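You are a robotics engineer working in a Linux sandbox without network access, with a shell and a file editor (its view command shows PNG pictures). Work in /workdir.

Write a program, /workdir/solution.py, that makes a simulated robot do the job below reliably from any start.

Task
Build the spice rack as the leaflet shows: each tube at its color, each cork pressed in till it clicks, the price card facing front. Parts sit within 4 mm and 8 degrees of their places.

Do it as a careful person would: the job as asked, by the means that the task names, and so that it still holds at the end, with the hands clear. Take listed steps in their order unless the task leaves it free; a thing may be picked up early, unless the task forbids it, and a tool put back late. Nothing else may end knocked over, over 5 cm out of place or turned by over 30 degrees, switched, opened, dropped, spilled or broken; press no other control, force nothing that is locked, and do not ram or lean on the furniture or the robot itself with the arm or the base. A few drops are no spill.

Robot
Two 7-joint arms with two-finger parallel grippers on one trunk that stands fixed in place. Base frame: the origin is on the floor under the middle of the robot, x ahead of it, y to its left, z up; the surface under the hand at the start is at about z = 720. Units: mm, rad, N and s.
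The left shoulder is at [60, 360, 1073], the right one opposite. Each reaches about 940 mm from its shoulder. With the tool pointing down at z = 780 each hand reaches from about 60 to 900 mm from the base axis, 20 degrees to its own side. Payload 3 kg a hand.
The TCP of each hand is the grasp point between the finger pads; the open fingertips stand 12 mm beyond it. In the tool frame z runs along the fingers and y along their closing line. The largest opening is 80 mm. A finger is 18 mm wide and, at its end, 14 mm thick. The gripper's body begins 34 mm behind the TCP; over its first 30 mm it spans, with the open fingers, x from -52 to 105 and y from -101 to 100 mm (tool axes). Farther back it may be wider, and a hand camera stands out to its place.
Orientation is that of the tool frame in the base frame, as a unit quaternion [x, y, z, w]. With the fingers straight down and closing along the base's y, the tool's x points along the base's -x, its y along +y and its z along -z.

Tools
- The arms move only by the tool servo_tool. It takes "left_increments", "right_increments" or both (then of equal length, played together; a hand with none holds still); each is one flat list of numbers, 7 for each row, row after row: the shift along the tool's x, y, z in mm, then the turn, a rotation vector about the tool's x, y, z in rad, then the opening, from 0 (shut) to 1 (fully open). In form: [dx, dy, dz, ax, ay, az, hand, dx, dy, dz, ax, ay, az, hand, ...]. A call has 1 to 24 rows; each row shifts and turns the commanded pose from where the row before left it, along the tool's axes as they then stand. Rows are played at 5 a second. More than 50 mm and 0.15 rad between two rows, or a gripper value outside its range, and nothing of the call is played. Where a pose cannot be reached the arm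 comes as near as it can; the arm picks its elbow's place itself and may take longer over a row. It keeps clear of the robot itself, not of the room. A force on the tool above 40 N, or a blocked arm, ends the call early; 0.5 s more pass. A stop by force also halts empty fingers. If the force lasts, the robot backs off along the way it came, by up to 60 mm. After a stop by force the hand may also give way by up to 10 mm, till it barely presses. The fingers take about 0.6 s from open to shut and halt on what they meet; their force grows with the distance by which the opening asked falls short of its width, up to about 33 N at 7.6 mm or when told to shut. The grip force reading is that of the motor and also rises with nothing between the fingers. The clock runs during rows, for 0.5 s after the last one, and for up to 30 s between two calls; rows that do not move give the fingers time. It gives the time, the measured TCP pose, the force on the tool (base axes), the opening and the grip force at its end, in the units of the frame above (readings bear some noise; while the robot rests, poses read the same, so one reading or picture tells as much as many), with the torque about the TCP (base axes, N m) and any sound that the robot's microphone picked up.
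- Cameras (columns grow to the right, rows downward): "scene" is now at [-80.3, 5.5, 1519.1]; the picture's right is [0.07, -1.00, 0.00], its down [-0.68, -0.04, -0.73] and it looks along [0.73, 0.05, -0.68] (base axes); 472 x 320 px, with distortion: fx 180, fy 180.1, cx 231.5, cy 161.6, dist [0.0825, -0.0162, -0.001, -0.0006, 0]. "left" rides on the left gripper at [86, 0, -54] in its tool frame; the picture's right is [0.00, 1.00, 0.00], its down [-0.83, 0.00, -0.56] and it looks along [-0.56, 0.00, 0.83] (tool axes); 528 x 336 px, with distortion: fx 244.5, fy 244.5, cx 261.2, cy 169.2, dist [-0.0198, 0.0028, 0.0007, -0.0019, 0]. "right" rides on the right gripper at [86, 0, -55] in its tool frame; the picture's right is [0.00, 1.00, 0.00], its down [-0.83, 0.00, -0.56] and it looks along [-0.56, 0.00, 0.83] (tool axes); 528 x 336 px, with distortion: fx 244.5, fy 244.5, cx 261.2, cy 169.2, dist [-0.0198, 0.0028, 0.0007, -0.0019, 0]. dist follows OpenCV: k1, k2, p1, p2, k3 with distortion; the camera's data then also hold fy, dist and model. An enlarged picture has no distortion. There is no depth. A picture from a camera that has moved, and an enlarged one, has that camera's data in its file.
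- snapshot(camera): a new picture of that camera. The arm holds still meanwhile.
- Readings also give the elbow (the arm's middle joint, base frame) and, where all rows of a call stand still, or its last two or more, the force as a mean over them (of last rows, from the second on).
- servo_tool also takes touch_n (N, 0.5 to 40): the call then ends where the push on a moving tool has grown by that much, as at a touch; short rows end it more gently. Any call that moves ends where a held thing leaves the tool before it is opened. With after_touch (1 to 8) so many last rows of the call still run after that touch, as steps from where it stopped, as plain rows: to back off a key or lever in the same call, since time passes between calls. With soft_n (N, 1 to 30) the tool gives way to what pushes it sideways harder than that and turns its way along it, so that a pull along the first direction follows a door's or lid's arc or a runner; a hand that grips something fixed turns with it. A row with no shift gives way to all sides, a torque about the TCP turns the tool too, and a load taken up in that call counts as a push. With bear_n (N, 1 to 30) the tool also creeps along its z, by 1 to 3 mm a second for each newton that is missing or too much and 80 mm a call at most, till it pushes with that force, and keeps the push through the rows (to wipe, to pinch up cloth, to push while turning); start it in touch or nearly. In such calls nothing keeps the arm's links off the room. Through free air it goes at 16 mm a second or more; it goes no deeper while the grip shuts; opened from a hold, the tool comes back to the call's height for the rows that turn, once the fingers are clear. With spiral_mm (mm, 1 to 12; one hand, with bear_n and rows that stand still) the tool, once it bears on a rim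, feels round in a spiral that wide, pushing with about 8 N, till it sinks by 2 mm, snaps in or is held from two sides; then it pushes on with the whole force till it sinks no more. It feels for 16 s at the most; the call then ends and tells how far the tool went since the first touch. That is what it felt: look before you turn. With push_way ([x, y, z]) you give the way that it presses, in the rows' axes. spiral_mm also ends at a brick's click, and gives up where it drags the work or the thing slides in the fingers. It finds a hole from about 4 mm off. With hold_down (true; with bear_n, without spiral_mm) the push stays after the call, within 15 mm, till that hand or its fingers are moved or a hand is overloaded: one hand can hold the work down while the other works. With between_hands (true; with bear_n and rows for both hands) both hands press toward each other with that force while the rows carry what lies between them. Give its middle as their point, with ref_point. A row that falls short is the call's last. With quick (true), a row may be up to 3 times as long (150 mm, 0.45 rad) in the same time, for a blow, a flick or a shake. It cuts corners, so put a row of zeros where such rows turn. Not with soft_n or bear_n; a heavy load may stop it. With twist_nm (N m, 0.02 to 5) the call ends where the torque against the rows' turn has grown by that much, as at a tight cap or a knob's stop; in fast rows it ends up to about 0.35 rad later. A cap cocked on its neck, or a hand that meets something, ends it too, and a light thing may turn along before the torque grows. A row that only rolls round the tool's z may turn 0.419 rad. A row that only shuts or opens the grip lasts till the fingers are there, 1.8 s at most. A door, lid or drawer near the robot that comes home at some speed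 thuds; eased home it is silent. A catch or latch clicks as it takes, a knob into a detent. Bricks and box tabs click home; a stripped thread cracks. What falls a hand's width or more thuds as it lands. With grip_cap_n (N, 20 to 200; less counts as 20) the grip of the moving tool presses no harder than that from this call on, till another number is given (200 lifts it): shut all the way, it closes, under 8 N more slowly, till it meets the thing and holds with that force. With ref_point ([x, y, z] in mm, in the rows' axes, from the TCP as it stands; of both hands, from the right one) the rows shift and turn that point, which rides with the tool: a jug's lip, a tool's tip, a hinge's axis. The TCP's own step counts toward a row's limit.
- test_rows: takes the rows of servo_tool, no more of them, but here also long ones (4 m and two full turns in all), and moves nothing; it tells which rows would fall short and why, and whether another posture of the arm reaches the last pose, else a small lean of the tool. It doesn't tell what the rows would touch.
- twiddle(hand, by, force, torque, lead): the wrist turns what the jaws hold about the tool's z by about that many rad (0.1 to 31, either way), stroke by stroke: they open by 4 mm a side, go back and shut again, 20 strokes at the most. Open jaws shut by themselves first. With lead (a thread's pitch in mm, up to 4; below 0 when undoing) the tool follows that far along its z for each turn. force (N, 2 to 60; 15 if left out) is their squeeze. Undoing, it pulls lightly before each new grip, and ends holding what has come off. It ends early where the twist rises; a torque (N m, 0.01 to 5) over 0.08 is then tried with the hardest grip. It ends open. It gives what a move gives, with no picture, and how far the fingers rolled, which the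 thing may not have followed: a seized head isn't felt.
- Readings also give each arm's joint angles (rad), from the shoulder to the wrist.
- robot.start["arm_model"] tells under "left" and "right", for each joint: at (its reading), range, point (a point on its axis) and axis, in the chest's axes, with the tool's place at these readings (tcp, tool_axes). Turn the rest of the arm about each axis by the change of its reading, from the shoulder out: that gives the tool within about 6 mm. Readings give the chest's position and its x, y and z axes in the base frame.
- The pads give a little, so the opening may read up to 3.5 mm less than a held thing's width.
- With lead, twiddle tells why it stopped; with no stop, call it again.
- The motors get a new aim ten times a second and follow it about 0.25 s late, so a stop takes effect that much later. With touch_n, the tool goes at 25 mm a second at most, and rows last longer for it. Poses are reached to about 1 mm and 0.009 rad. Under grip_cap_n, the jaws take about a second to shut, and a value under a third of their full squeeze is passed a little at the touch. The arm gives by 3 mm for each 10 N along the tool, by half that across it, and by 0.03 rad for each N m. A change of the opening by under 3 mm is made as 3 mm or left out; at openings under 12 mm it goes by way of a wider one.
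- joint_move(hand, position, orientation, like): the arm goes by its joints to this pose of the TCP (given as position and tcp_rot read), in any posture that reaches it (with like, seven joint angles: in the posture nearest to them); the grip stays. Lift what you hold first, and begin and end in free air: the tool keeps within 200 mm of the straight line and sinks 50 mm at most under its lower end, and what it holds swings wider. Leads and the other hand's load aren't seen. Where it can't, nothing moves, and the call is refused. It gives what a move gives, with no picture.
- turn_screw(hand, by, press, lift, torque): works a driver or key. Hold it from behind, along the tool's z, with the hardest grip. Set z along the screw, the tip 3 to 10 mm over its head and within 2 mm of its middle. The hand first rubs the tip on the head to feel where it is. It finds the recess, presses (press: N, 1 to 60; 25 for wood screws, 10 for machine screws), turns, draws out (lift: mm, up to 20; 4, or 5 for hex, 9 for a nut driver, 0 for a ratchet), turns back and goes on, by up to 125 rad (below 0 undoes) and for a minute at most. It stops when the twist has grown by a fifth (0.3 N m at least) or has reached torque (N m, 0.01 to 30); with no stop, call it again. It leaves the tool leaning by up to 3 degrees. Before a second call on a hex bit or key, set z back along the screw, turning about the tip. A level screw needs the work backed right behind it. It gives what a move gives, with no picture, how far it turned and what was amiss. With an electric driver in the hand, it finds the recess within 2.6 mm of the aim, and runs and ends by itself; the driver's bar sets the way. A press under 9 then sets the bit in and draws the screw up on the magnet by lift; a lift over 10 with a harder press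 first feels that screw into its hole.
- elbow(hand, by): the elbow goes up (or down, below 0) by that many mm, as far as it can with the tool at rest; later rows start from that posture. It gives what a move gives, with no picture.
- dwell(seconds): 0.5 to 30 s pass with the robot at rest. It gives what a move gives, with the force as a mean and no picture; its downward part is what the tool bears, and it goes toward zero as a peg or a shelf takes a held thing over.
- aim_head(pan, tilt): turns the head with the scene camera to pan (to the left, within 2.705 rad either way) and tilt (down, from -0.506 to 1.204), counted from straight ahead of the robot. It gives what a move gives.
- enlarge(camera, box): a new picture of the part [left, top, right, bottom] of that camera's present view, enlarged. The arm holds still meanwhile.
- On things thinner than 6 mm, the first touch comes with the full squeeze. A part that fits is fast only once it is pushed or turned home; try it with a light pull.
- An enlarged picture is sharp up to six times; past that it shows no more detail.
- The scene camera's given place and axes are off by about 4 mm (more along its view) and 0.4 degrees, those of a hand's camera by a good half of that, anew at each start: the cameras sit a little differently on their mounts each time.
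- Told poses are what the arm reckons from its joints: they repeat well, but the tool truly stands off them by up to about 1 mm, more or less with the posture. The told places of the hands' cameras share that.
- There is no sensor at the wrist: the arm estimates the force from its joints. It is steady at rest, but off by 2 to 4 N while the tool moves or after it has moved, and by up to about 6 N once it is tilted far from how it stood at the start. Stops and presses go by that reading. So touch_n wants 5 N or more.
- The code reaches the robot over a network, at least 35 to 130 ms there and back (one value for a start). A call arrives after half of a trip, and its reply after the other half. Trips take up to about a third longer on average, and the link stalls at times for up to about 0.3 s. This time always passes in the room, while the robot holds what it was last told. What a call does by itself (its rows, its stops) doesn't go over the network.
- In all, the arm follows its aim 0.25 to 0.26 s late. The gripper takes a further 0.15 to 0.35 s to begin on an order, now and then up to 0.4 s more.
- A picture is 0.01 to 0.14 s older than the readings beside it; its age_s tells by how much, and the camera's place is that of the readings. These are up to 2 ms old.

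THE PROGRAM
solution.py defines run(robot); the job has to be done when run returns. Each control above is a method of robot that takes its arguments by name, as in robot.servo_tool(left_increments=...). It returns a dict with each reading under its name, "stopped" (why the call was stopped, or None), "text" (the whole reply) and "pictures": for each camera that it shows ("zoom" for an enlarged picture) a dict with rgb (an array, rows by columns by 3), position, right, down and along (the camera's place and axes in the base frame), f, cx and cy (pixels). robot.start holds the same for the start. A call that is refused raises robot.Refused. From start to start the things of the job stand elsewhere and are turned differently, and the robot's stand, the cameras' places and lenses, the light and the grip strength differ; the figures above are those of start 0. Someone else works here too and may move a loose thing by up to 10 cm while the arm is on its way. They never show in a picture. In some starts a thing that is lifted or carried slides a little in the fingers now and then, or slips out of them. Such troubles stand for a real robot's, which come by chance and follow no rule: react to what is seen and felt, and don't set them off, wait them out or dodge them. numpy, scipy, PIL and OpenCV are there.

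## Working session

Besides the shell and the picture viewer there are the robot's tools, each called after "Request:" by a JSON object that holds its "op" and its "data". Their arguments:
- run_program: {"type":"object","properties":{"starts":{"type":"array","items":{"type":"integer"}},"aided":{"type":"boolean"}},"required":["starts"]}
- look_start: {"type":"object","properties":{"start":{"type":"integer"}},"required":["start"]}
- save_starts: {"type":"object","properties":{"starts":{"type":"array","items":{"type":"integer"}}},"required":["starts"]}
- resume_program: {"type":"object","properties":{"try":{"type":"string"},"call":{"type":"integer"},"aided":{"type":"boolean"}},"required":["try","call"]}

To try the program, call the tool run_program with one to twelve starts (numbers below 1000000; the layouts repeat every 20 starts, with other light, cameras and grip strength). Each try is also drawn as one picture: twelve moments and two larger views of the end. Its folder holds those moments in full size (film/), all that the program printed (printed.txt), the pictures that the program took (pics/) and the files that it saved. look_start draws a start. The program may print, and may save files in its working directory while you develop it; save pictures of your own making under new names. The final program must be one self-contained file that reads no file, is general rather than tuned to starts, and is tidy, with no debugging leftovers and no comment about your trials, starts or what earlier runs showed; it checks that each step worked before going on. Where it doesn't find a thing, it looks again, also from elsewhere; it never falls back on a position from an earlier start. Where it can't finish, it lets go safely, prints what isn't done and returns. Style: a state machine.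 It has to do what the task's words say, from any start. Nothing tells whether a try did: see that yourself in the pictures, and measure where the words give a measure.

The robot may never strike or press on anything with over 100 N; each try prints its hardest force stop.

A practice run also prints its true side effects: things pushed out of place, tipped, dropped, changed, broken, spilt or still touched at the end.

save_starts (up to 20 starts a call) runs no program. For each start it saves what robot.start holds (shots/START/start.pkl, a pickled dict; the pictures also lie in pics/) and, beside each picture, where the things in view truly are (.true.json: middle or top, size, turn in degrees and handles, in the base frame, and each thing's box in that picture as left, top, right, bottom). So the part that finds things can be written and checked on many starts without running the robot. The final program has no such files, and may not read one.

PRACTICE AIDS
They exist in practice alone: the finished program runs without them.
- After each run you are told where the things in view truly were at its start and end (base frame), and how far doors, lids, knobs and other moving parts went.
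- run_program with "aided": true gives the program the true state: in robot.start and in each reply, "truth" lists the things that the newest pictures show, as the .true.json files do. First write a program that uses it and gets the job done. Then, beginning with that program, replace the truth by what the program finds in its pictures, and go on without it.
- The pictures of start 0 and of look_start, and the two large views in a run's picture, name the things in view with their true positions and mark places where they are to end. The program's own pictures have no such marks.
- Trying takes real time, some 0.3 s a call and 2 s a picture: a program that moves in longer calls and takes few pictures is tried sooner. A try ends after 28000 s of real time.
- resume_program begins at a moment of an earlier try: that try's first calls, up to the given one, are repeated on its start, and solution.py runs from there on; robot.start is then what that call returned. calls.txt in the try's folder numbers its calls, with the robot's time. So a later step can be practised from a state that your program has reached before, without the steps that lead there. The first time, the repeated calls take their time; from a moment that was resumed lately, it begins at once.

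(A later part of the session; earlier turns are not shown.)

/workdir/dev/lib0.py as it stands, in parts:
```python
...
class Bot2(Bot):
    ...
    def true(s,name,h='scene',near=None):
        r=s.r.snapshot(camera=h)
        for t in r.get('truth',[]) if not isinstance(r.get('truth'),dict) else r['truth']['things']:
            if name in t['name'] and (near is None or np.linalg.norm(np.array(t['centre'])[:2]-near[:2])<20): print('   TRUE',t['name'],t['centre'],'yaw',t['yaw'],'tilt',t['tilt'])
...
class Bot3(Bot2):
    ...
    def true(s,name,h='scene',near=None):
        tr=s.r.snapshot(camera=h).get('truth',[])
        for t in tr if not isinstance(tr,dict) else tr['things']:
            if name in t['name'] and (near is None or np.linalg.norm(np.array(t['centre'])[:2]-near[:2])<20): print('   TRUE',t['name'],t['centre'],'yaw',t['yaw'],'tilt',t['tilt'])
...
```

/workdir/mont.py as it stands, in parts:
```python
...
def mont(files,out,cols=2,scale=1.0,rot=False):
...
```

```bash
cd /workdir; ls; ls runs; cat dev/lib0.py; cat dev/meas.py
```

```text
dev
mont.py
pics
runs
shots
solution.py
start0
002_start0
003_start0
004_start0
005_start0
006_start0
007_start0
008_start0
008_start1
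009_start0
010_start0
010_start1
010_start2
010_start3
010_start4
010_start5
import numpy as np, cv2, pickle, time
from scipy.spatial.transform import Rotation as Rot
DOWN=np.diag([-1.,1,-1])
def rz(a): return Rot.from_rotvec([0,0,np.radians(a)]).as_matrix()
def ry(a): return Rot.from_rotvec([0,np.radians(a),0]).as_matrix()
def rx(a): return Rot.from_rotvec([np.radians(a),0,0]).as_matrix()
def ori(yaw=0,pitch=0): return rz(yaw)@ry(-pitch)@DOWN   # pitch>0: fingers point forward
class Bot:
    def __init__(s,robot):
        s.r=robot; s.last=robot.start; s.grip={'left':1.,'right':1.}; s.shots=[]
    def pose(s,h): return np.array(s.last[h+'_position'],float),Rot.from_quat(s.last[h+'_tcp_rot']).as_matrix()
    def rows(s,h,p1,R1,step,grip):
        p,R=s.pose(h); p1=np.array(p1,float); R1=R if R1 is None else R1
        w=Rot.from_matrix(R.T@R1).as_rotvec()
        n=int(max(1,np.ceil(np.linalg.norm(p1-p)/step),np.ceil(np.linalg.norm(w)/0.14)))
        out=[]
        for i in range(n):
            Ri=R@Rot.from_rotvec(w*i/n).as_matrix()
            out.append(list(Ri.T@(p1-p)/n)+list(w/n)+[grip])
        return out
    def play(s,h,rows,**k):
        for i in range(0,len(rows),24):
            s.last=s.r.servo_tool(**{h+'_increments':[float(v) for r in rows[i:i+24] for v in r]},**k)
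            if s.last['stopped']: print('STOP',s.last['stopped'][:70]); break
        return s.last
    def move(s,h,p1,R1=None,step=40,grip=None,**k):
        if grip is not None: s.grip[h]=grip
        s.play(h,s.rows(h,p1,R1,step,s.grip[h]),**k)
        p,R=s.pose(h)
        print('move',h,np.round(p1,1),'err',np.round(p-p1,1),'rot',None if R1 is None else np.round(Rot.from_matrix(R@R1.T).as_rotvec(),3),'F',s.last[h+'_ft_force'],'t',s.last['clock'])
    def hand(s,h,g,n=4,**k):
        s.grip[h]=g; s.play(h,[[0]*6+[g]]*n,**k)
        print('grip',h,g,s.last[h+'_finger_gap'],s.last[h+'_grasp_force'],'F',s.last[h+'_ft_force'],s.last[h+'_position'])
    def cam(s,h):
        p,R=s.pose(h)
        return p+R@[86,0,-54],R@np.array([[0,1,0],[-.8268,0,-.5625],[-.5625,0,.8268]]).T
    def shot(s,h,at=None,zoom=1.0,tag=''):
        u,v=264,168
        if at is not None:
            c,C=s.cam(h); q=C.T@(np.array(at)-c); u,v=261.2+244.5*q[0]/q[2],169.2+244.5*q[1]/q[2]
        w,hh=264/zoom,168/zoom
        u=np.clip(u,w,528-w); v=np.clip(v,hh,336-hh)
        r=s.r.enlarge(camera=h,box=[int(round(x)) for x in (u-w,v-hh,u+w,v+hh)]) if zoom>1 else s.r.snapshot(camera=h)
        pic=dict(list(r['pictures'].values())[0]); pic['hand']=h; pic['tag']=tag; pic['pose']=s.pose(h); pic['gap']=s.last[h+'_finger_gap']; pic['truth']=r.get('truth')
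        s.shots.append(pic); return pic
    def aim(s,h,at,dist,yaw,pitch,off=-12):
        R=ori(yaw,pitch); C=R@np.array([[0,1,0],[-.8268,0,-.5625],[-.5625,0,.8268]]).T
        d=C@[0,np.sin(np.radians(off)),np.cos(np.radians(off))]
        p=np.array(at)-dist*d-R@[86,0,-54]
        s.move(h,p,R)
    def save(s): pickle.dump(s.shots,open('shots.pkl','wb'))
def o3(a): return ori(a[0],a[1])@rz(a[2])
class Bot2(Bot):
    def __init__(s,robot):
        super().__init__(robot); s.ang={'left':np.zeros(3),'right':np.zeros(3)}; s.verbose=True
    def go(s,h,p1,ang=None,step=40,grip=None,**k):
        if grip is not None: s.grip[h]=grip
        p,R=s.pose(h); p0=p.copy(); p1=np.array(p1,float); a0=s.ang[h]; a1=a0 if ang is None else np.array(ang,float)
        m=40; tot=sum(Rot.from_matrix(o3(a0+(a1-a0)*i/m).T@o3(a0+(a1-a0)*(i+1)/m)).magnitude() for i in range(m))
        n=int(max(1,np.ceil(np.linalg.norm(p1-p)/step),np.ceil(tot/.12))); rows=[]
        for i in range(1,n+1):
            q=p0+(p1-p0)*i/n; Q=o3(a0+(a1-a0)*i/n)
            rows.append(list(R.T@(q-p))+list(Rot.from_matrix(R.T@Q).as_rotvec())+[s.grip[h]]); p,R=q,Q
        s.ang[h]=a1; s.play(h,rows,**k); p,R=s.pose(h)
        snd={k:v for k,v in s.last.items() if 'sound' in k or 'hear' in k}
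        if s.verbose: print('go',h[0],np.round(p1,1),'err',np.round(p-p1,1),'rot',np.round(Rot.from_matrix(R@o3(a1).T).as_rotvec(),3),'F',s.last[h+'_ft_force'],'gap',s.last[h+'_finger_gap'],snd or '')
    def true(s,name,h='scene',near=None):
        r=s.r.snapshot(camera=h)
        for t in r.get('truth',[]) if not isinstance(r.get('truth'),dict) else r['truth']['things']:
            if name in t['name'] and (near is None or np.linalg.norm(np.array(t['centre'])[:2]-near[:2])<20): print('   TRUE',t['name'],t['centre'],'yaw',t['yaw'],'tilt',t['tilt'])
    def extra(s):
        print('   TEXT',[l for l in s.last['text'].split('\n') if not l.startswith(('left','right','chest','head','clock','truth'))])
class Bot3(Bot2):
    def __init__(s,robot):
        super().__init__(robot); s.cmd={h:s.pose(h) for h in ('left','right')}
    def go(s,h,p1,ang=None,step=40,grip=None,fine=0,**k):
        if grip is not None: s.grip[h]=grip
        p,R=s.cmd[h]; p0=p.copy(); p1=np.array(p1,float); a0=s.ang[h]; a1=a0 if ang is None else np.array(ang,float)
        m=40; tot=sum(Rot.from_matrix(o3(a0+(a1-a0)*i/m).T@o3(a0+(a1-a0)*(i+1)/m)).magnitude() for i in range(m))
        n=int(max(1,np.ceil(np.linalg.norm(p1-p)/step),np.ceil(tot/.12))); rows=[]
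        for i in range(1,n+1):
            q=p0+(p1-p0)*i/n; Q=o3(a0+(a1-a0)*i/n)
            rows.append(list(R.T@(q-p))+list(Rot.from_matrix(R.T@Q).as_rotvec())+[s.grip[h]]); p,R=q,Q
        s.ang[h]=a1; s.cmd[h]=(p,R); s.play(h,rows,**k); p,R=s.pose(h)
        if s.last['stopped'] or 'bear_n' in k: s.cmd[h]=(p,s.cmd[h][1])
        if s.verbose or np.linalg.norm(p-p1)>2: s.rep(h,p1,a1)
    def rep(s,h,p1,a1):
        p,R=s.pose(h)
        snd=[l for l in s.last['text'].split('\n') if not l.startswith(('left','right','chest','head','clock','truth','stopped'))]
        print('go',h[0],np.round(p1,1),'err',np.round(p-p1,1),'rot',np.round(1000*Rot.from_matrix(R@o3(a1).T).as_rotvec()),'F',s.last[h+'_ft_force'],'gap',s.last[h+'_finger_gap'],snd or '')
    def true(s,name,h='scene',near=None):
        tr=s.r.snapshot(camera=h).get('truth',[])
        for t in tr if not isinstance(tr,dict) else tr['things']:
            if name in t['name'] and (near is None or np.linalg.norm(np.array(t['centre'])[:2]-near[:2])<20): print('   TRUE',t['name'],t['centre'],'yaw',t['yaw'],'tilt',t['tilt'])
    def tr(s,name,near=None):
        for t in s.last.get('truth',[]):
            if name in t['name'] and (near is None or np.linalg.norm(np.array(t['centre'])-near)<60): print('   tr',t['name'],t['centre'],'yaw',t['yaw'],'tilt',t['tilt'],'tcp',s.last['left_position'],s.last['left_ft_force'],s.last['left_finger_gap'])
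import numpy as np, cv2, pickle, sys
from scipy.spatial.transform import Rotation as Rot
from scipy.optimize import least_squares
from scipy.ndimage import map_coordinates
def camof(p,e):
    C=np.array([p['right'],p['down'],p['along']]).T
    C=Rot.from_matrix(C).as_matrix()
    return p['position']+C@e[:3], C@Rot.from_rotvec(e[3:6]/200).as_matrix()
def proj(p,e,X):
    c,C=camof(p,e); q=(X-c)@C
    return np.stack([p['cx']+p['f']*q[...,0]/q[...,2],p['cy']+p['f']*q[...,1]/q[...,2]],-1)
def seg(a,b,n=10):
    a=np.array(a,float);b=np.array(b,float);t=np.linspace(.12,.88,n)[:,None]
    return np.hstack([a+t*(b-a),np.tile((b-a)/np.linalg.norm(b-a),(n,1))])
def rect(x,y,z,dx,dy,n=8):
    c=[(x-dx/2,y-dy/2,z),(x+dx/2,y-dy/2,z),(x+dx/2,y+dy/2,z),(x-dx/2,y+dy/2,z)]
    return np.vstack([seg(c[i],c[(i+1)%4],n) for i in range(4)])
def circ(x,y,z,d,n=20):
    a=np.arange(n)*2*np.pi/n
    return np.stack([x+d/2*np.cos(a),y+d/2*np.sin(a),z+0*a,-np.sin(a),np.cos(a),0*a],1)
def edges(p,e,M,rng):
    uv=proj(p,e,M[:,:3]); t=proj(p,e,M[:,:3]+.1*M[:,3:])-uv; t/=np.linalg.norm(t,axis=1)[:,None]; n=np.stack([t[:,1],-t[:,0]],1)
    s=np.arange(-rng-1,rng+1.01,.5); im=p['img']; H,W=im.shape[:2]
    q=uv[:,None]+s[None,:,None]*n[:,None]
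    prof=np.stack([sum(map_coordinates(im[...,c],[q[...,1]+k*t[:,None,1],q[...,0]+k*t[:,None,0]],order=1) for k in(-1,0,1)) for c in range(3)],-1)/3
    g=np.linalg.norm(prof[:,2:]-prof[:,:-2],axis=2); s=s[1:-1]
    k=np.argmax(g[:,1:-1],1)+1; i=np.arange(len(k)); a,b,c=g[i,k-1],g[i,k],g[i,k+1]
    d=s[k]+.5*np.clip(.5*(a-c)/np.minimum(a-2*b+c,-1e-6),-1,1)
    ok=(b>8)&(uv[:,0]>rng+2)&(uv[:,0]<W-rng-3)&(uv[:,1]>rng+2)&(uv[:,1]<H-rng-3)
    return uv+d[:,None]*n,n,ok
def fit(S,model,P0,free,e0=None,rngs=(10,6,4,3,2),prior=.05):
    P=dict(P0); e=np.zeros(6) if e0 is None else e0
    for p in S: p['img']=cv2.GaussianBlur(p['rgb'].astype(np.float32),(0,0),.8)
    for rng in rngs:
        M=model(P); obs=[edges(p,e,M,rng) for p in S]
        def res(v):
            Q=dict(P,**dict(zip(free,v))); M=model(Q); ee=v[len(free):] if e0 is None else e0
            return np.concatenate([((proj(p,ee,M[ok,:3])-uv[ok])*n[ok]).sum(1) for p,(uv,n,ok) in zip(S,obs)]+[ee*prior])
        r=least_squares(res,np.r_[[P[k] for k in free],e if e0 is None else []],loss='cauchy',f_scale=rng/4)
        P.update(zip(free,r.x))
        if e0 is None: e=r.x[len(free):]
    print({k:round(float(P[k]),2) for k in free},np.round(e,2),'med',np.median(abs(r.fun)))
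    return P,e
def draw(p,e,M,k=2):
    im=cv2.resize(p['rgb'][...,::-1],None,fx=k,fy=k,interpolation=cv2.INTER_CUBIC)
    for u in proj(p,e,M[:,:3]):
        if abs(u).max()<3000: cv2.circle(im,tuple(np.round((u+.5)*k-.5).astype(int).tolist()),1,(255,0,255),-1)
    return im
def hit(p,e,uv,z,ax=2):
    c,C=camof(p,e); d=C@[(uv[0]-p['cx'])/p['f'],(uv[1]-p['cy'])/p['f'],1]; return c+d*(z-c[ax])/d[ax]
```

```bash
cd /workdir; cat dev/reach.py; for i in 4 5 6 7; do echo "=== e$i"; cat dev/e$i.py; done; cat mont.py
```

```text
import numpy as np
from lib0 import *
def margin(h,p,yaw,pitch):
    z=ori(yaw,pitch)[:,2]; v=np.array(p,float)-207*z-[60,360 if h=='L' else -360,1073]
    a=v@z; r=np.linalg.norm(v-a*z)
    return 719.4-np.hypot(a,r-88)
def row(name,h,p,yaw):
    if yaw is None: yaw=np.degrees(np.arctan2(p[1]-(360 if h=='L' else -360),p[0]-60))
    print(f'{name:14s}{h} {str(p):18s} yaw {yaw:5.0f}',' '.join(f'{margin(h,p,yaw,t):5.0f}' for t in (0,10,20,25,30,35,40,45,50,60)))
if __name__=='__main__':
    print(' '*44,(0,10,20,25,30,35,40,45,50,60))
    row('end R','L',(824,-82,790),0);row('end R hi','L',(824,-82,820),0);row('end L','L',(824,222,790),0)
    for y in (70,90,104): row('rail','L',(824,y,805),-90)
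    row('tube pick','L',(857,445,820),None);row('tube pick hi','L',(857,445,930),None)
    for y in (189,87,-49):
        for yaw in (-45,-60,-90): row('tube','L',(824,y,828),yaw)
    row('tube hi','L',(824,-49,930),-45)
    for y in (-49,19,53,87,121,155): row('cork','R',(824,y,848),45)
    row('cork pick','L',(747,-155,757),None);row('cork pick','L',(747,-207,757),None);row('cork pick','R',(812,-155,757),None)
    row('card','R',(782,70,775),0);row('card','L',(782,70,775),0);row('card pick','L',(667,-175,770),0)
=== e4
def run(robot):
    b=Bot2(robot); L='left'
    b.go(L,[658,305,900],(0,40,180),grip=.45)
    for z in (810,800,790,780):
        p,R=b.pose(L); r=robot.test_rows(left_increments=list(R.T@(np.array([658,305,z])-p))+[0,0,0,.45]); print(z,r['text'][:300], list(r.keys())[:4])
    print(b.last['left_joint angles'])
    b.go(L,[730,150,900],(0,20,180),grip=0)
    p0,R0=b.pose(L); cmd=np.zeros(3)
    def st(d,n=1,**k):
        nonlocal cmd
        d=np.array(d,float); cmd+=d; b.play(L,[list(o3((0,20,180)).T@d/n)+[0,0,0,0]]*n,**k); p,R=b.pose(L)
        print(d,n,k or '','err',np.round(p-p0-cmd,1),np.round(1000*Rot.from_matrix(R@o3((0,20,180)).T).as_rotvec()),b.last['left_ft_force'],b.last['stopped'] or '')
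    for d in [(0,0,0),(.5,0,0),(.5,0,0),(.5,0,0),(-.5,0,0),(-.5,0,0),(0,.5,0),(0,.5,0),(0,-1,0),(0,0,-1),(0,0,-1),(0,0,-3),(0,0,-3),(0,0,-10),(0,0,-10),(0,0,0),(0,0,10),(0,0,-10),(0,0,10),(0,0,-10)]: st(d)
    st((0,0,-20),10); st((0,0,-20),10); st((0,0,-80),4)
    st((0,0,-20),10,touch_n=10); st((0,0,0),3); st((0,0,-2),1); st((0,0,0),3); st((0,0,2),1); st((0,0,10),2); st((0,0,10),2)
    print(b.last['left_position'],p0+cmd)
    st((0,0,-30),10,touch_n=10); print(b.last['text']); st((0,0,20),2)
=== e5
def run(robot):
    b=Bot3(robot); b.verbose=False
    R='right';L='left'; Z=np.array([0,0,1.])
    b.go(R,[500,-330,950],(45,30,0))
    b.go(L,[640,305,930],(0,30,180),grip=.45)
    def put(h,p,name,d,n=10,op=.45,up=60):
        b.go(h,p+n*Z+6*Z,step=15); b.true(name,h,d); b.shot(h,d,1.5,name); b.shot(R if h==L else L,d,4,name)
        b.go(h,p-3*Z,step=3,touch_n=8); b.rep(h,p,b.ang[h]); b.true(name,h,d)
        b.grip[h]=op; b.play(h,[[0]*6+[op]]*5); b.go(h,p+up*Z,step=20); b.true(name,h,d)
    for src,dst,pitch,g in ((305,-82,40,[-12,0,27]),(375,222,10,[0,0,37])):
        g=np.array(g,float); c=np.array([672,src,767.]); d=np.array([824,dst,772.])
        b.go(L,c+g+[0,0,60],(0,pitch,180),grip=.45)
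        b.go(L,c+g,step=15); b.hand(L,0,5)
        b.go(L,c+g+[0,0,30],step=8); b.go(L,c+g+[0,0,80]);
        b.go(L,[690,dst,880]); b.go(L,d+g+[0,0,60]); put(L,d+g,'rack end',d,12)
        b.go(L,[690,dst,880])
    c=np.array([677,70,745.]); d=np.array([824,70,801.]); g=np.array([0,0,4.])
    b.go(L,[677,100,900],(0,0,0),grip=.9)
    b.go(L,c+g+[0,0,80],(-90,25,-180),grip=.9); print(b.last['left_joint angles']); b.shot(L,c,1.2)
    b.go(L,c+g,step=15); b.hand(L,0,5)
    b.go(L,c+g+[0,0,30],step=8); b.true('rail',L)
    b.go(L,c+g+[0,0,90]); b.go(L,d+g+[0,0,34]); put(L,d+g,'rail',d,10,.9); print(b.last['left_joint angles'])
    b.go(L,[700,200,950],(0,0,0)); b.go(L,[750,300,950],(0,30,180))
    src=[(857,393),(767,341),(857,289),(767,445),(767,289),(857,341),(767,393),(857,445)]
    for i,(x,y) in enumerate(src):
        c=np.array([x,y,779.]); d=np.array([824,70+119-34*i,786.]); g=np.array([-3,0,44.])
        b.go(L,c+g+[0,0,105],(0,30,180),grip=.5); b.go(L,c+g+[0,0,40]); b.shot(L,c+40*Z,2,'pick')
        b.go(L,c+g,step=15); b.hand(L,0,5); b.go(L,c+g+[0,0,35],step=8); b.go(L,c+g+115*Z)
        g=rz(-45)@g
        b.go(L,d+g+108*Z,(-45,30,180)); print(b.last['left_joint angles'])
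        b.go(L,d+g+76*Z,step=15); b.true('tube',L,d); b.shot(L,d,1.5,'above'); b.shot(R,d+30*Z,4,'above')
        b.go(L,d+g-3*Z,step=4,touch_n=8); b.rep(L,d+g,b.ang[L]); b.true('tube',L,d)
        b.hand(L,.38,5); b.go(L,d+g+108*Z,step=20); b.true('tube',L,d)
    b.save()
=== e6
def run(robot):
    b=Bot3(robot); b.verbose=False
    R='right';L='left'; Z=np.array([0,0,1.])
    b.go(R,[620,20,850],(70,45,0))
    b.go(L,[640,305,930],(0,30,180),grip=.45)
    for src,pitch,g in ((305,40,[-12,0,27]),(375,40,[-5,0,22])):
        g=np.array(g,float); c=np.array([672,src,767.])
        b.go(L,c+g+[0,0,60],(0,pitch,180),grip=.45)
        b.go(L,c+g,step=15); b.shot(R,c+20*Z,5); b.hand(L,0,5); b.shot(R,c+20*Z,5); b.true('rack end',L,c)
        for k in (4,8,12,16,30,60):
            b.go(L,c+g+[0,0,k],step=4 if k<20 else 20); b.tr('rack end',c+k*Z)
        b.true('rack end',L,c); b.shot(R,c+80*Z,5)
        b.go(L,c+g+[0,-100,80]); b.go(L,c+g+[0,0,60]); b.true('rack end',L,c)
        b.go(L,c+g,step=4,touch_n=8); b.true('rack end',L,c); b.hand(L,.45,5); b.go(L,c+g+[0,0,80])
    b.save()
=== e7
def run(robot):
    b=Bot3(robot); b.verbose=False
    R='right';L='left'; Z=np.array([0,0,1.])
    b.ang[L]=np.array([-45,30,180.]); b.ang[R]=np.array([45,30,0.]); b.grip[L]=.38
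    print(b.last['left_position'])
    b.go(L,[700,250,980],(-45,30,180)); b.go(L,[600,250,950],(-45,30,0))
    b.go(R,[700,-250,920],(20,35,-180),grip=.55)
    for k,(x,y,ty) in enumerate([(747,-207,87),(747,-259,53),(812,-155,19)]):
        c=np.array([x,y,744.]); g=np.array([-4,0,14.]); d=np.array([824,ty,837.])
        b.go(R,c+rz(15)@g+50*Z,(15,35,-180),grip=.55); b.shot(R,c,2)
        b.go(R,c+rz(15)@g,step=15); b.hand(R,0,5); b.go(R,c+rz(15)@g+20*Z,step=8); b.tr('cork',c)
        b.go(R,c+g+130*Z); g=rz(45)@g
        b.go(R,d+g+40*Z,(45,35,-180)); print(b.last['right_joint angles'])
        off=np.array([[0,0,0],[1.5,0,0],[0,2.5,0]][k])
        b.go(R,d+g+18*Z+off,step=10); b.shot(R,d,2.5); b.shot(L,d+10*Z,6); b.tr('cork',d);b.tr('tube',d-45*Z)
        b.go(R,d+g-3*Z+off,step=2,touch_n=6); b.rep(R,d+g,b.ang[R]); b.tr('cork',d); b.shot(L,d+10*Z,6)
        for j in range(5):
            b.go(R,b.cmd[R][0]-3*Z,step=1.5); b.rep(R,d+g,b.ang[R]); b.tr('cork',d)
            if b.last['right_ft_force'][2]>25: break
        b.shot(L,d+10*Z,6)
        b.hand(R,.4,5); b.go(R,d+g+60*Z,step=20); b.tr('cork',d); b.shot(L,d+10*Z,6)
        b.go(R,[760,-150,900],(20,35,-180))
    c=np.array([667,-175,754.]); d=np.array([782,70,760.]); g=np.array([-3,0,16.])
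    b.go(R,c+g+70*Z,(0,35,-180),grip=1); b.shot(R,c,1.5); print(b.last['right_joint angles'])
    b.go(R,c+g,step=15); b.hand(R,0,7,grip_cap_n=20); b.go(R,c+g+30*Z,step=8); b.shot(R,c,1.5); b.shot(L,c+30*Z,6); b.tr('card')
    b.go(R,c+g+60*Z); b.go(R,[700,70,830]); b.go(R,d+g+30*Z); b.go(R,d+g+18*Z,step=6); b.shot(R,d,1.5); b.shot(L,d,4); b.tr('card')
    b.go(R,d+g-8*Z,step=2,touch_n=6); b.rep(R,d+g,b.ang[R]); b.tr('card'); b.shot(L,d,4)
    b.hand(R,1,5); b.go(R,d+g+[-60,0,60],step=20); b.tr('card'); b.shot(L,d,3)
    b.save()
import sys,cv2,numpy as np,glob
def mont(files,out,cols=2,scale=1.0,rot=False):
    ims=[cv2.imread(f) if isinstance(f,str) else f for f in files]
    if rot: ims=[i[::-1,::-1].copy() for i in ims]
    ims=[cv2.resize(i,None,fx=scale,fy=scale,interpolation=cv2.INTER_CUBIC if scale>1 else cv2.INTER_AREA) for i in ims]
    for i,f in zip(ims,files):
        if isinstance(f,str): cv2.putText(i,f.split('/')[-1][:-4],(3,12),0,0.45,(0,255,255),1)
    h=max(i.shape[0] for i in ims); w=max(i.shape[1] for i in ims)
    rows=(len(ims)+cols-1)//cols
    o=np.zeros((rows*h,cols*w,3),np.uint8)
    for k,i in enumerate(ims): o[k//cols*h:k//cols*h+i.shape[0],k%cols*w:k%cols*w+i.shape[1]]=i
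    cv2.imwrite(out,o)
if __name__=='__main__':
    a=sys.argv[1:]
    rot='-r' in a
    if rot: a.remove('-r')
    mont(a[3:],a[0],int(a[1]),float(a[2]),rot)
```

View /workdir/start0/pics/000_scene.png

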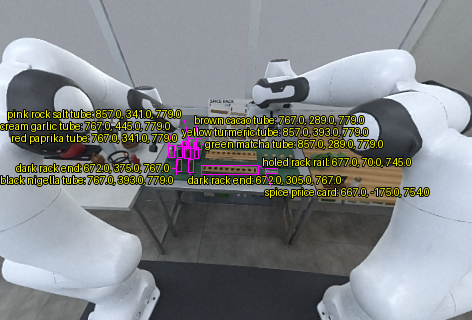

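```bash
cd /workdir; python3 - <<'E'
import pickle,numpy as np
for r in ('003','004','005','007','008','009'):
    try: S=pickle.load(open(f'runs/{r}_start0/shots.pkl','rb'))
    except Exception as e: print(r,e); continue
    print(r,len(S),[ (i,p['hand'][0],p['rgb'].shape[:2],round(p['f'])) for i,p in enumerate(S)][:6])
from mont import mont
S=pickle.load(open('runs/003_start0/shots.pkl','rb'))
mont([p['rgb'][...,::-1].copy() for p in S[:12]],'/tmp/a.png',3,1.0)
for i,p in enumerate(S[:12]): print(i,p['hand'],np.round(p['position']),np.round(p['along'],2),p['f'],p['rgb'].shape)
E
cat dev/e1.py dev/e2.py | head -60; python3 -c "
import json;print(json.dumps(json.load(open('/workdir/shots/0/pics/000_scene.true.json')))[:3000])"
```

```text
003 18 [(0, 'r', (335, 528), 356), (1, 'r', (335, 528), 726), (2, 'r', (335, 528), 708), (3, 'r', (335, 528), 354), (4, 'r', (335, 528), 720), (5, 'r', (335, 528), 358)]
004 10 [(0, 'l', (335, 528), 431), (1, 'r', (335, 528), 359), (2, 'r', (335, 528), 359), (3, 'l', (335, 528), 720), (4, 'r', (335, 528), 311), (5, 'r', (335, 528), 964)]
005 12 [(0, 'l', (335, 528), 359), (1, 'l', (335, 528), 359), (2, 'r', (335, 528), 971), (3, 'r', (335, 528), 971), (4, 'l', (335, 528), 360), (5, 'l', (335, 528), 360)]
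007 31 [(0, 'l', (335, 528), 359), (1, 'r', (335, 528), 972), (2, 'l', (335, 528), 360), (3, 'r', (335, 528), 966), (4, 'l', (335, 528), 286), (5, 'l', (335, 528), 359)]
008 6 [(0, 'r', (335, 528), 1217), (1, 'r', (335, 528), 1217), (2, 'r', (335, 528), 1196), (3, 'r', (335, 528), 1211), (4, 'r', (335, 528), 1211), (5, 'r', (335, 528), 1194)]
009 25 [(0, 'r', (335, 528), 482), (1, 'r', (335, 528), 600), (2, 'l', (335, 528), 1453), (3, 'l', (335, 528), 1455), (4, 'l', (335, 528), 1455), (5, 'l', (335, 528), 1453)]
0 right [ 672.  -44. 1091.] [ 0.43 -0.   -0.9 ] 355.7 (335, 528, 3)
1 right [ 672.  -44. 1089.] [ 0.43 -0.   -0.9 ] 726.5 (335, 528, 3)
2 right [ 672.  -44. 1089.] [ 0.43 -0.   -0.9 ] 707.7 (335, 528, 3)
3 right [ 672.  -43. 1089.] [ 0.43 -0.   -0.9 ] 354.3 (335, 528, 3)
4 right [ 671.  -48. 1071.] [ 0.39 -0.   -0.92] 719.5 (335, 528, 3)
5 right [568.  69. 985.] [ 0.81  0.   -0.59] 358.4 (335, 528, 3)
6 right [568.  69. 985.] [ 0.81  0.   -0.59] 965.3 (335, 528, 3)
7 right [ 432. -175.  906.] [ 0.93 -0.   -0.36] 968.2 (335, 528, 3)
8 right [ 431. -175.  906.] [ 0.93 -0.   -0.36] 1457.4 (335, 528, 3)
9 right [ 431. -175.  906.] [ 0.93 -0.01 -0.36] 957.6 (335, 528, 3)
10 right [ 718. -220. 1009.] [ 0.28 -0.01 -0.96] 482.7 (335, 528, 3)
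11 right [ 717. -219. 1009.] [ 0.28 -0.01 -0.96] 946.4 (335, 528, 3)
def run(robot):
    b=Bot(robot)
    R='right';L='left'
    b.move(L,[480,450,1000],ori())
    # from straight above
    for at,d,z in [((790,70,745),330,1.5),((790,-50,745),260,3),((790,190,745),260,3),((677,70,749),330,1.5),((677,-60,749),260,3)]:
        b.aim(R,at,d,0,-22); b.shot(R,at,z)
    # front views
    b.aim(R,(790,70,740),330,0,20); b.shot(R,(790,70,740),1.5); b.shot(R,(760,70,740),4)
    b.move(R,[560,-175,900],ori(0,20))
    b.aim(R,(667,-175,755),280,0,35); b.shot(R,(667,-175,755),4); b.shot(R,(747,-155,745),6);b.shot(R,(677,-60,745),4)
    b.move(R,[560,-175,950],ori(0,0))
    b.aim(R,(780,-230,750),260,0,-22); b.shot(R,(780,-230,750),2);b.shot(R,(667,-175,755),4)
    b.move(R,[500,-300,1000],ori(0,0))
    b.aim(L,(672,340,767),280,0,35); b.shot(L,(672,340,767),3); b.shot(L,(767,341,790),3)
    b.move(L,[600,400,950],ori(0,0))
    b.move(L,[672,480,950],ori(-90,0))
    b.aim(L,(672,375,767),260,-90,25); b.shot(L,(672,375,767),3); b.shot(L,(767,445,790),3)
    b.move(L,[672,480,950],ori(-90,0))
    b.aim(L,(800,367,800),300,0,-22); b.shot(L,(800,367,800),1.8); b.shot(L,(672,340,767),3)
    b.save()
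def run(robot):
    b=Bot(robot)
    R='right';L='left'
    b.move(R,[560,-200,950],ori())
    b.move(L,[600,150,950],ori())
    b.shot(L,(600,150,950),1.8)
    b.move(R,[600,-100,900],ori(90,50))
    b.shot(R,(590,150,990),1.5)
    b.shot(R,(950,100,830),1.5)
    b.hand(L,0.3); b.shot(L,(600,150,950),3)
    b.move(L,[600,150,950],ori(-90))
    b.shot(R,(600,150,990),1.3); b.shot(R,(600,150,960),4)
    b.hand(L,0.0,6); b.shot(L,(600,150,950),3);b.shot(R,(600,150,960),4)
    b.hand(L,1,6)
    b.move(L,[600,150,950],ori(-135))
    b.shot(R,(600,150,960),3)
    b.move(L,[600,150,950],ori(-179)); print(b.last['text'])
    b.shot(R,(600,150,960),4)
    b.save()
{"time_s": 0.0, "things": [{"name": "dark rack end", "centre": [672.0, 305.0, 767.0], "size": [12.0, 52.0, 72.0], "yaw": -90.0, "tilt": 0, "foot_top_z": [731.0, 803.0], "box": [188, 159, 193, 172]}, {"name": "dark rack end", "centre": [672.0, 375.0, 767.0], "size": [12.0, 52.0, 72.0], "yaw": -90.0, "tilt": 0, "foot_top_z": [731.0, 803.0], "box": [176, 159, 181, 171]}, {"name": "holed rack rail", "centre": [677.0, 70.0, 745.0], "size": [332.0, 52.0, 8.0], "yaw": -90.0, "tilt": 0, "foot_top_z": [741.0, 749.0], "box": [201, 165, 258, 174]}, {"name": "yellow turmeric tube", "centre": [857.0, 393.0, 779.0], "size": [22.0, 22.0, 100.0], "yaw": -90.0, "tilt": 0, "foot_top_z": [729.0, 829.0], "box": [182, 141, 186, 148]}, {"name": "red paprika tube", "centre": [767.0, 341.0, 779.0], "size": [22.0, 22.0, 100.0], "yaw": -90.0, "tilt": 0, "foot_top_z": [729.0, 829.0], "box": [184, 146, 190, 158]}, {"name": "green matcha tube", "centre": [857.0, 289.0, 779.0], "size": [22.0, 22.0, 100.0], "yaw": -90.0, "tilt": 0, "foot_top_z": [729.0, 829.0], "box": [196, 138, 201, 149]}, {"name": "cream garlic tube", "centre": [767.0, 445.0, 779.0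], "size": [22.0, 22.0, 100.0], "yaw": -90.0, "tilt": 0, "foot_top_z": [729.0, 829.0], "box": [168, 145, 174, 157]}, {"name": "brown cacao tube", "centre": [767.0, 289.0, 779.0], "size": [22.0, 22.0, 100.0], "yaw": -90.0, "tilt": 0, "foot_top_z": [729.0, 829.0], "box": [194, 147, 198, 158]}, {"name": "pink rock salt tube", "centre": [857.0, 341.0, 779.0], "size": [22.0, 22.0, 100.0], "yaw": -90.0, "tilt": 0, "foot_top_z": [729.0, 829.0], "box": [188, 138, 193, 148]}, {"name": "black nigella tube", "centre": [767.0, 393.0, 779.0], "size": [22.0, 22.0, 100.0], "yaw": -90.0, "tilt": 0, "foot_top_z": [729.0, 829.0], "box": [177, 146, 182, 157]}, {"name": "purple beet tube", "centre": [857.0, 445.0, 779.0], "size": [22.0, 22.0, 100.0], "yaw": -90.0, "tilt": 0, "foot_top_z": [729.0, 829.0]}, {"name": "spice price card", "centre": [667.0, -175.0, 754.0], "size": [60.0, 3.0, 50.0], "yaw": -90.0, "tilt": 0, "foot_top_z": [729.0, 779.0], "box": [265, 168, 277, 173]}, {"name": "cork stopper", "centre": [747.0, -155.0, 744.0], "size": [24.0, 24.0, 24.0], "yaw": 90.0, "tilt": 0, "foot_top_z": [732.0, 756.0]}, {"name": "cork stopper", "centre": [747.0, -207.0, 744.0], "size": [24.0, 24.0, 24.0], "yaw": 90.0, "tilt": 0, "foot_top_z": [732.0, 756.0]}, {"name": "cork stopper", "centre": [747.0, -259.0, 744.0], "size": [24.0, 24.0, 24.0], "yaw": 90.0, "tilt": 0, "foot_top_z": [732.0, 756.0]}, {"name": "cork stopper", "centre": [747.0, -311.0, 744.0], "size": [24.0, 24.0, 24.0], "yaw": 90.0, "tilt": 0, "foot_top_z": [732.0, 756.0]}]}
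```

View /tmp/a.png

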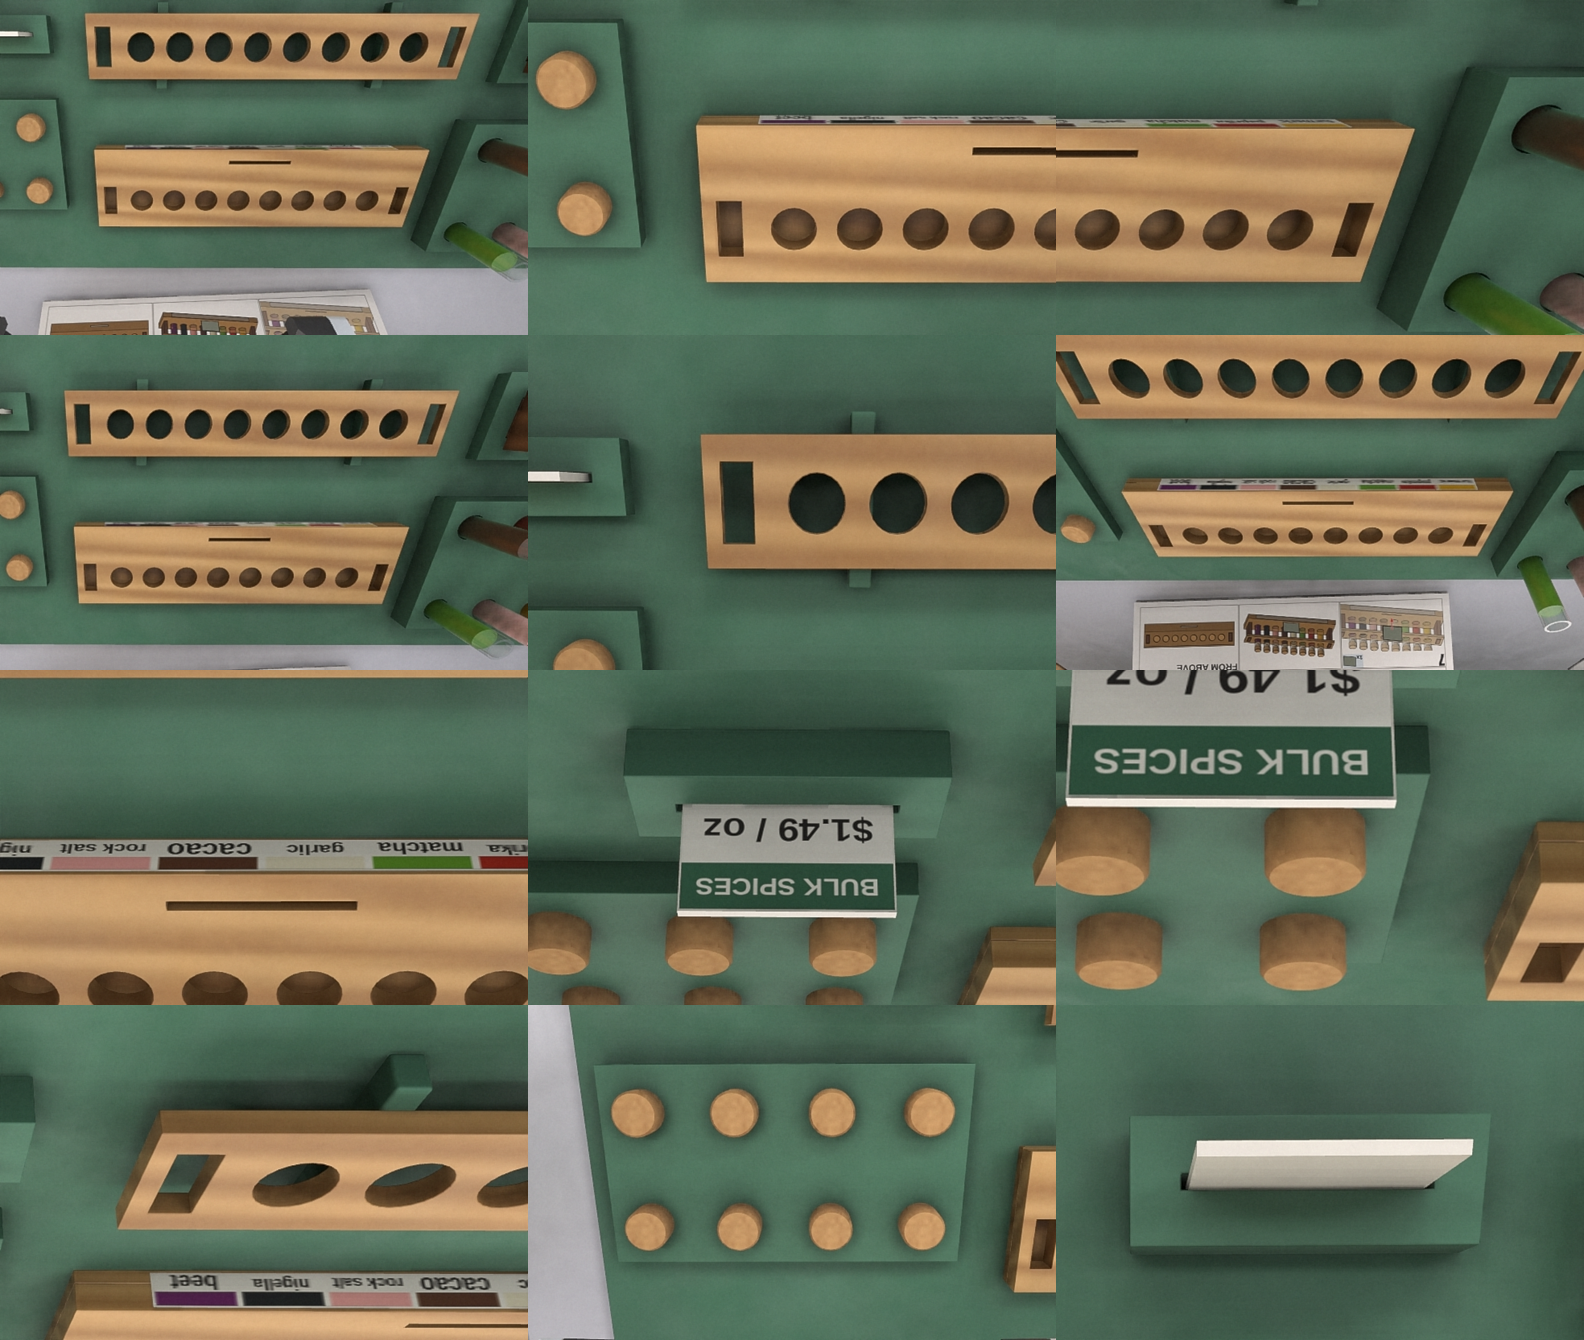

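```bash
cd /workdir; python3 - <<'E'
import pickle,numpy as np
from mont import mont
S=pickle.load(open('runs/003_start0/shots.pkl','rb'))[12:]
T=pickle.load(open('runs/007_start0/shots.pkl','rb'))
mont([p['rgb'][...,::-1].copy() for p in S+T[:9]],'/tmp/a.png',3,1.0)
S=pickle.load(open('runs/009_start0/shots.pkl','rb'))
mont([p['rgb'][...,::-1].copy() for p in T[19:22]+T[28:31]+S[:3]+S[18:24]],'/tmp/b.png',3,1.0)
E
```

```text
(no output)
```

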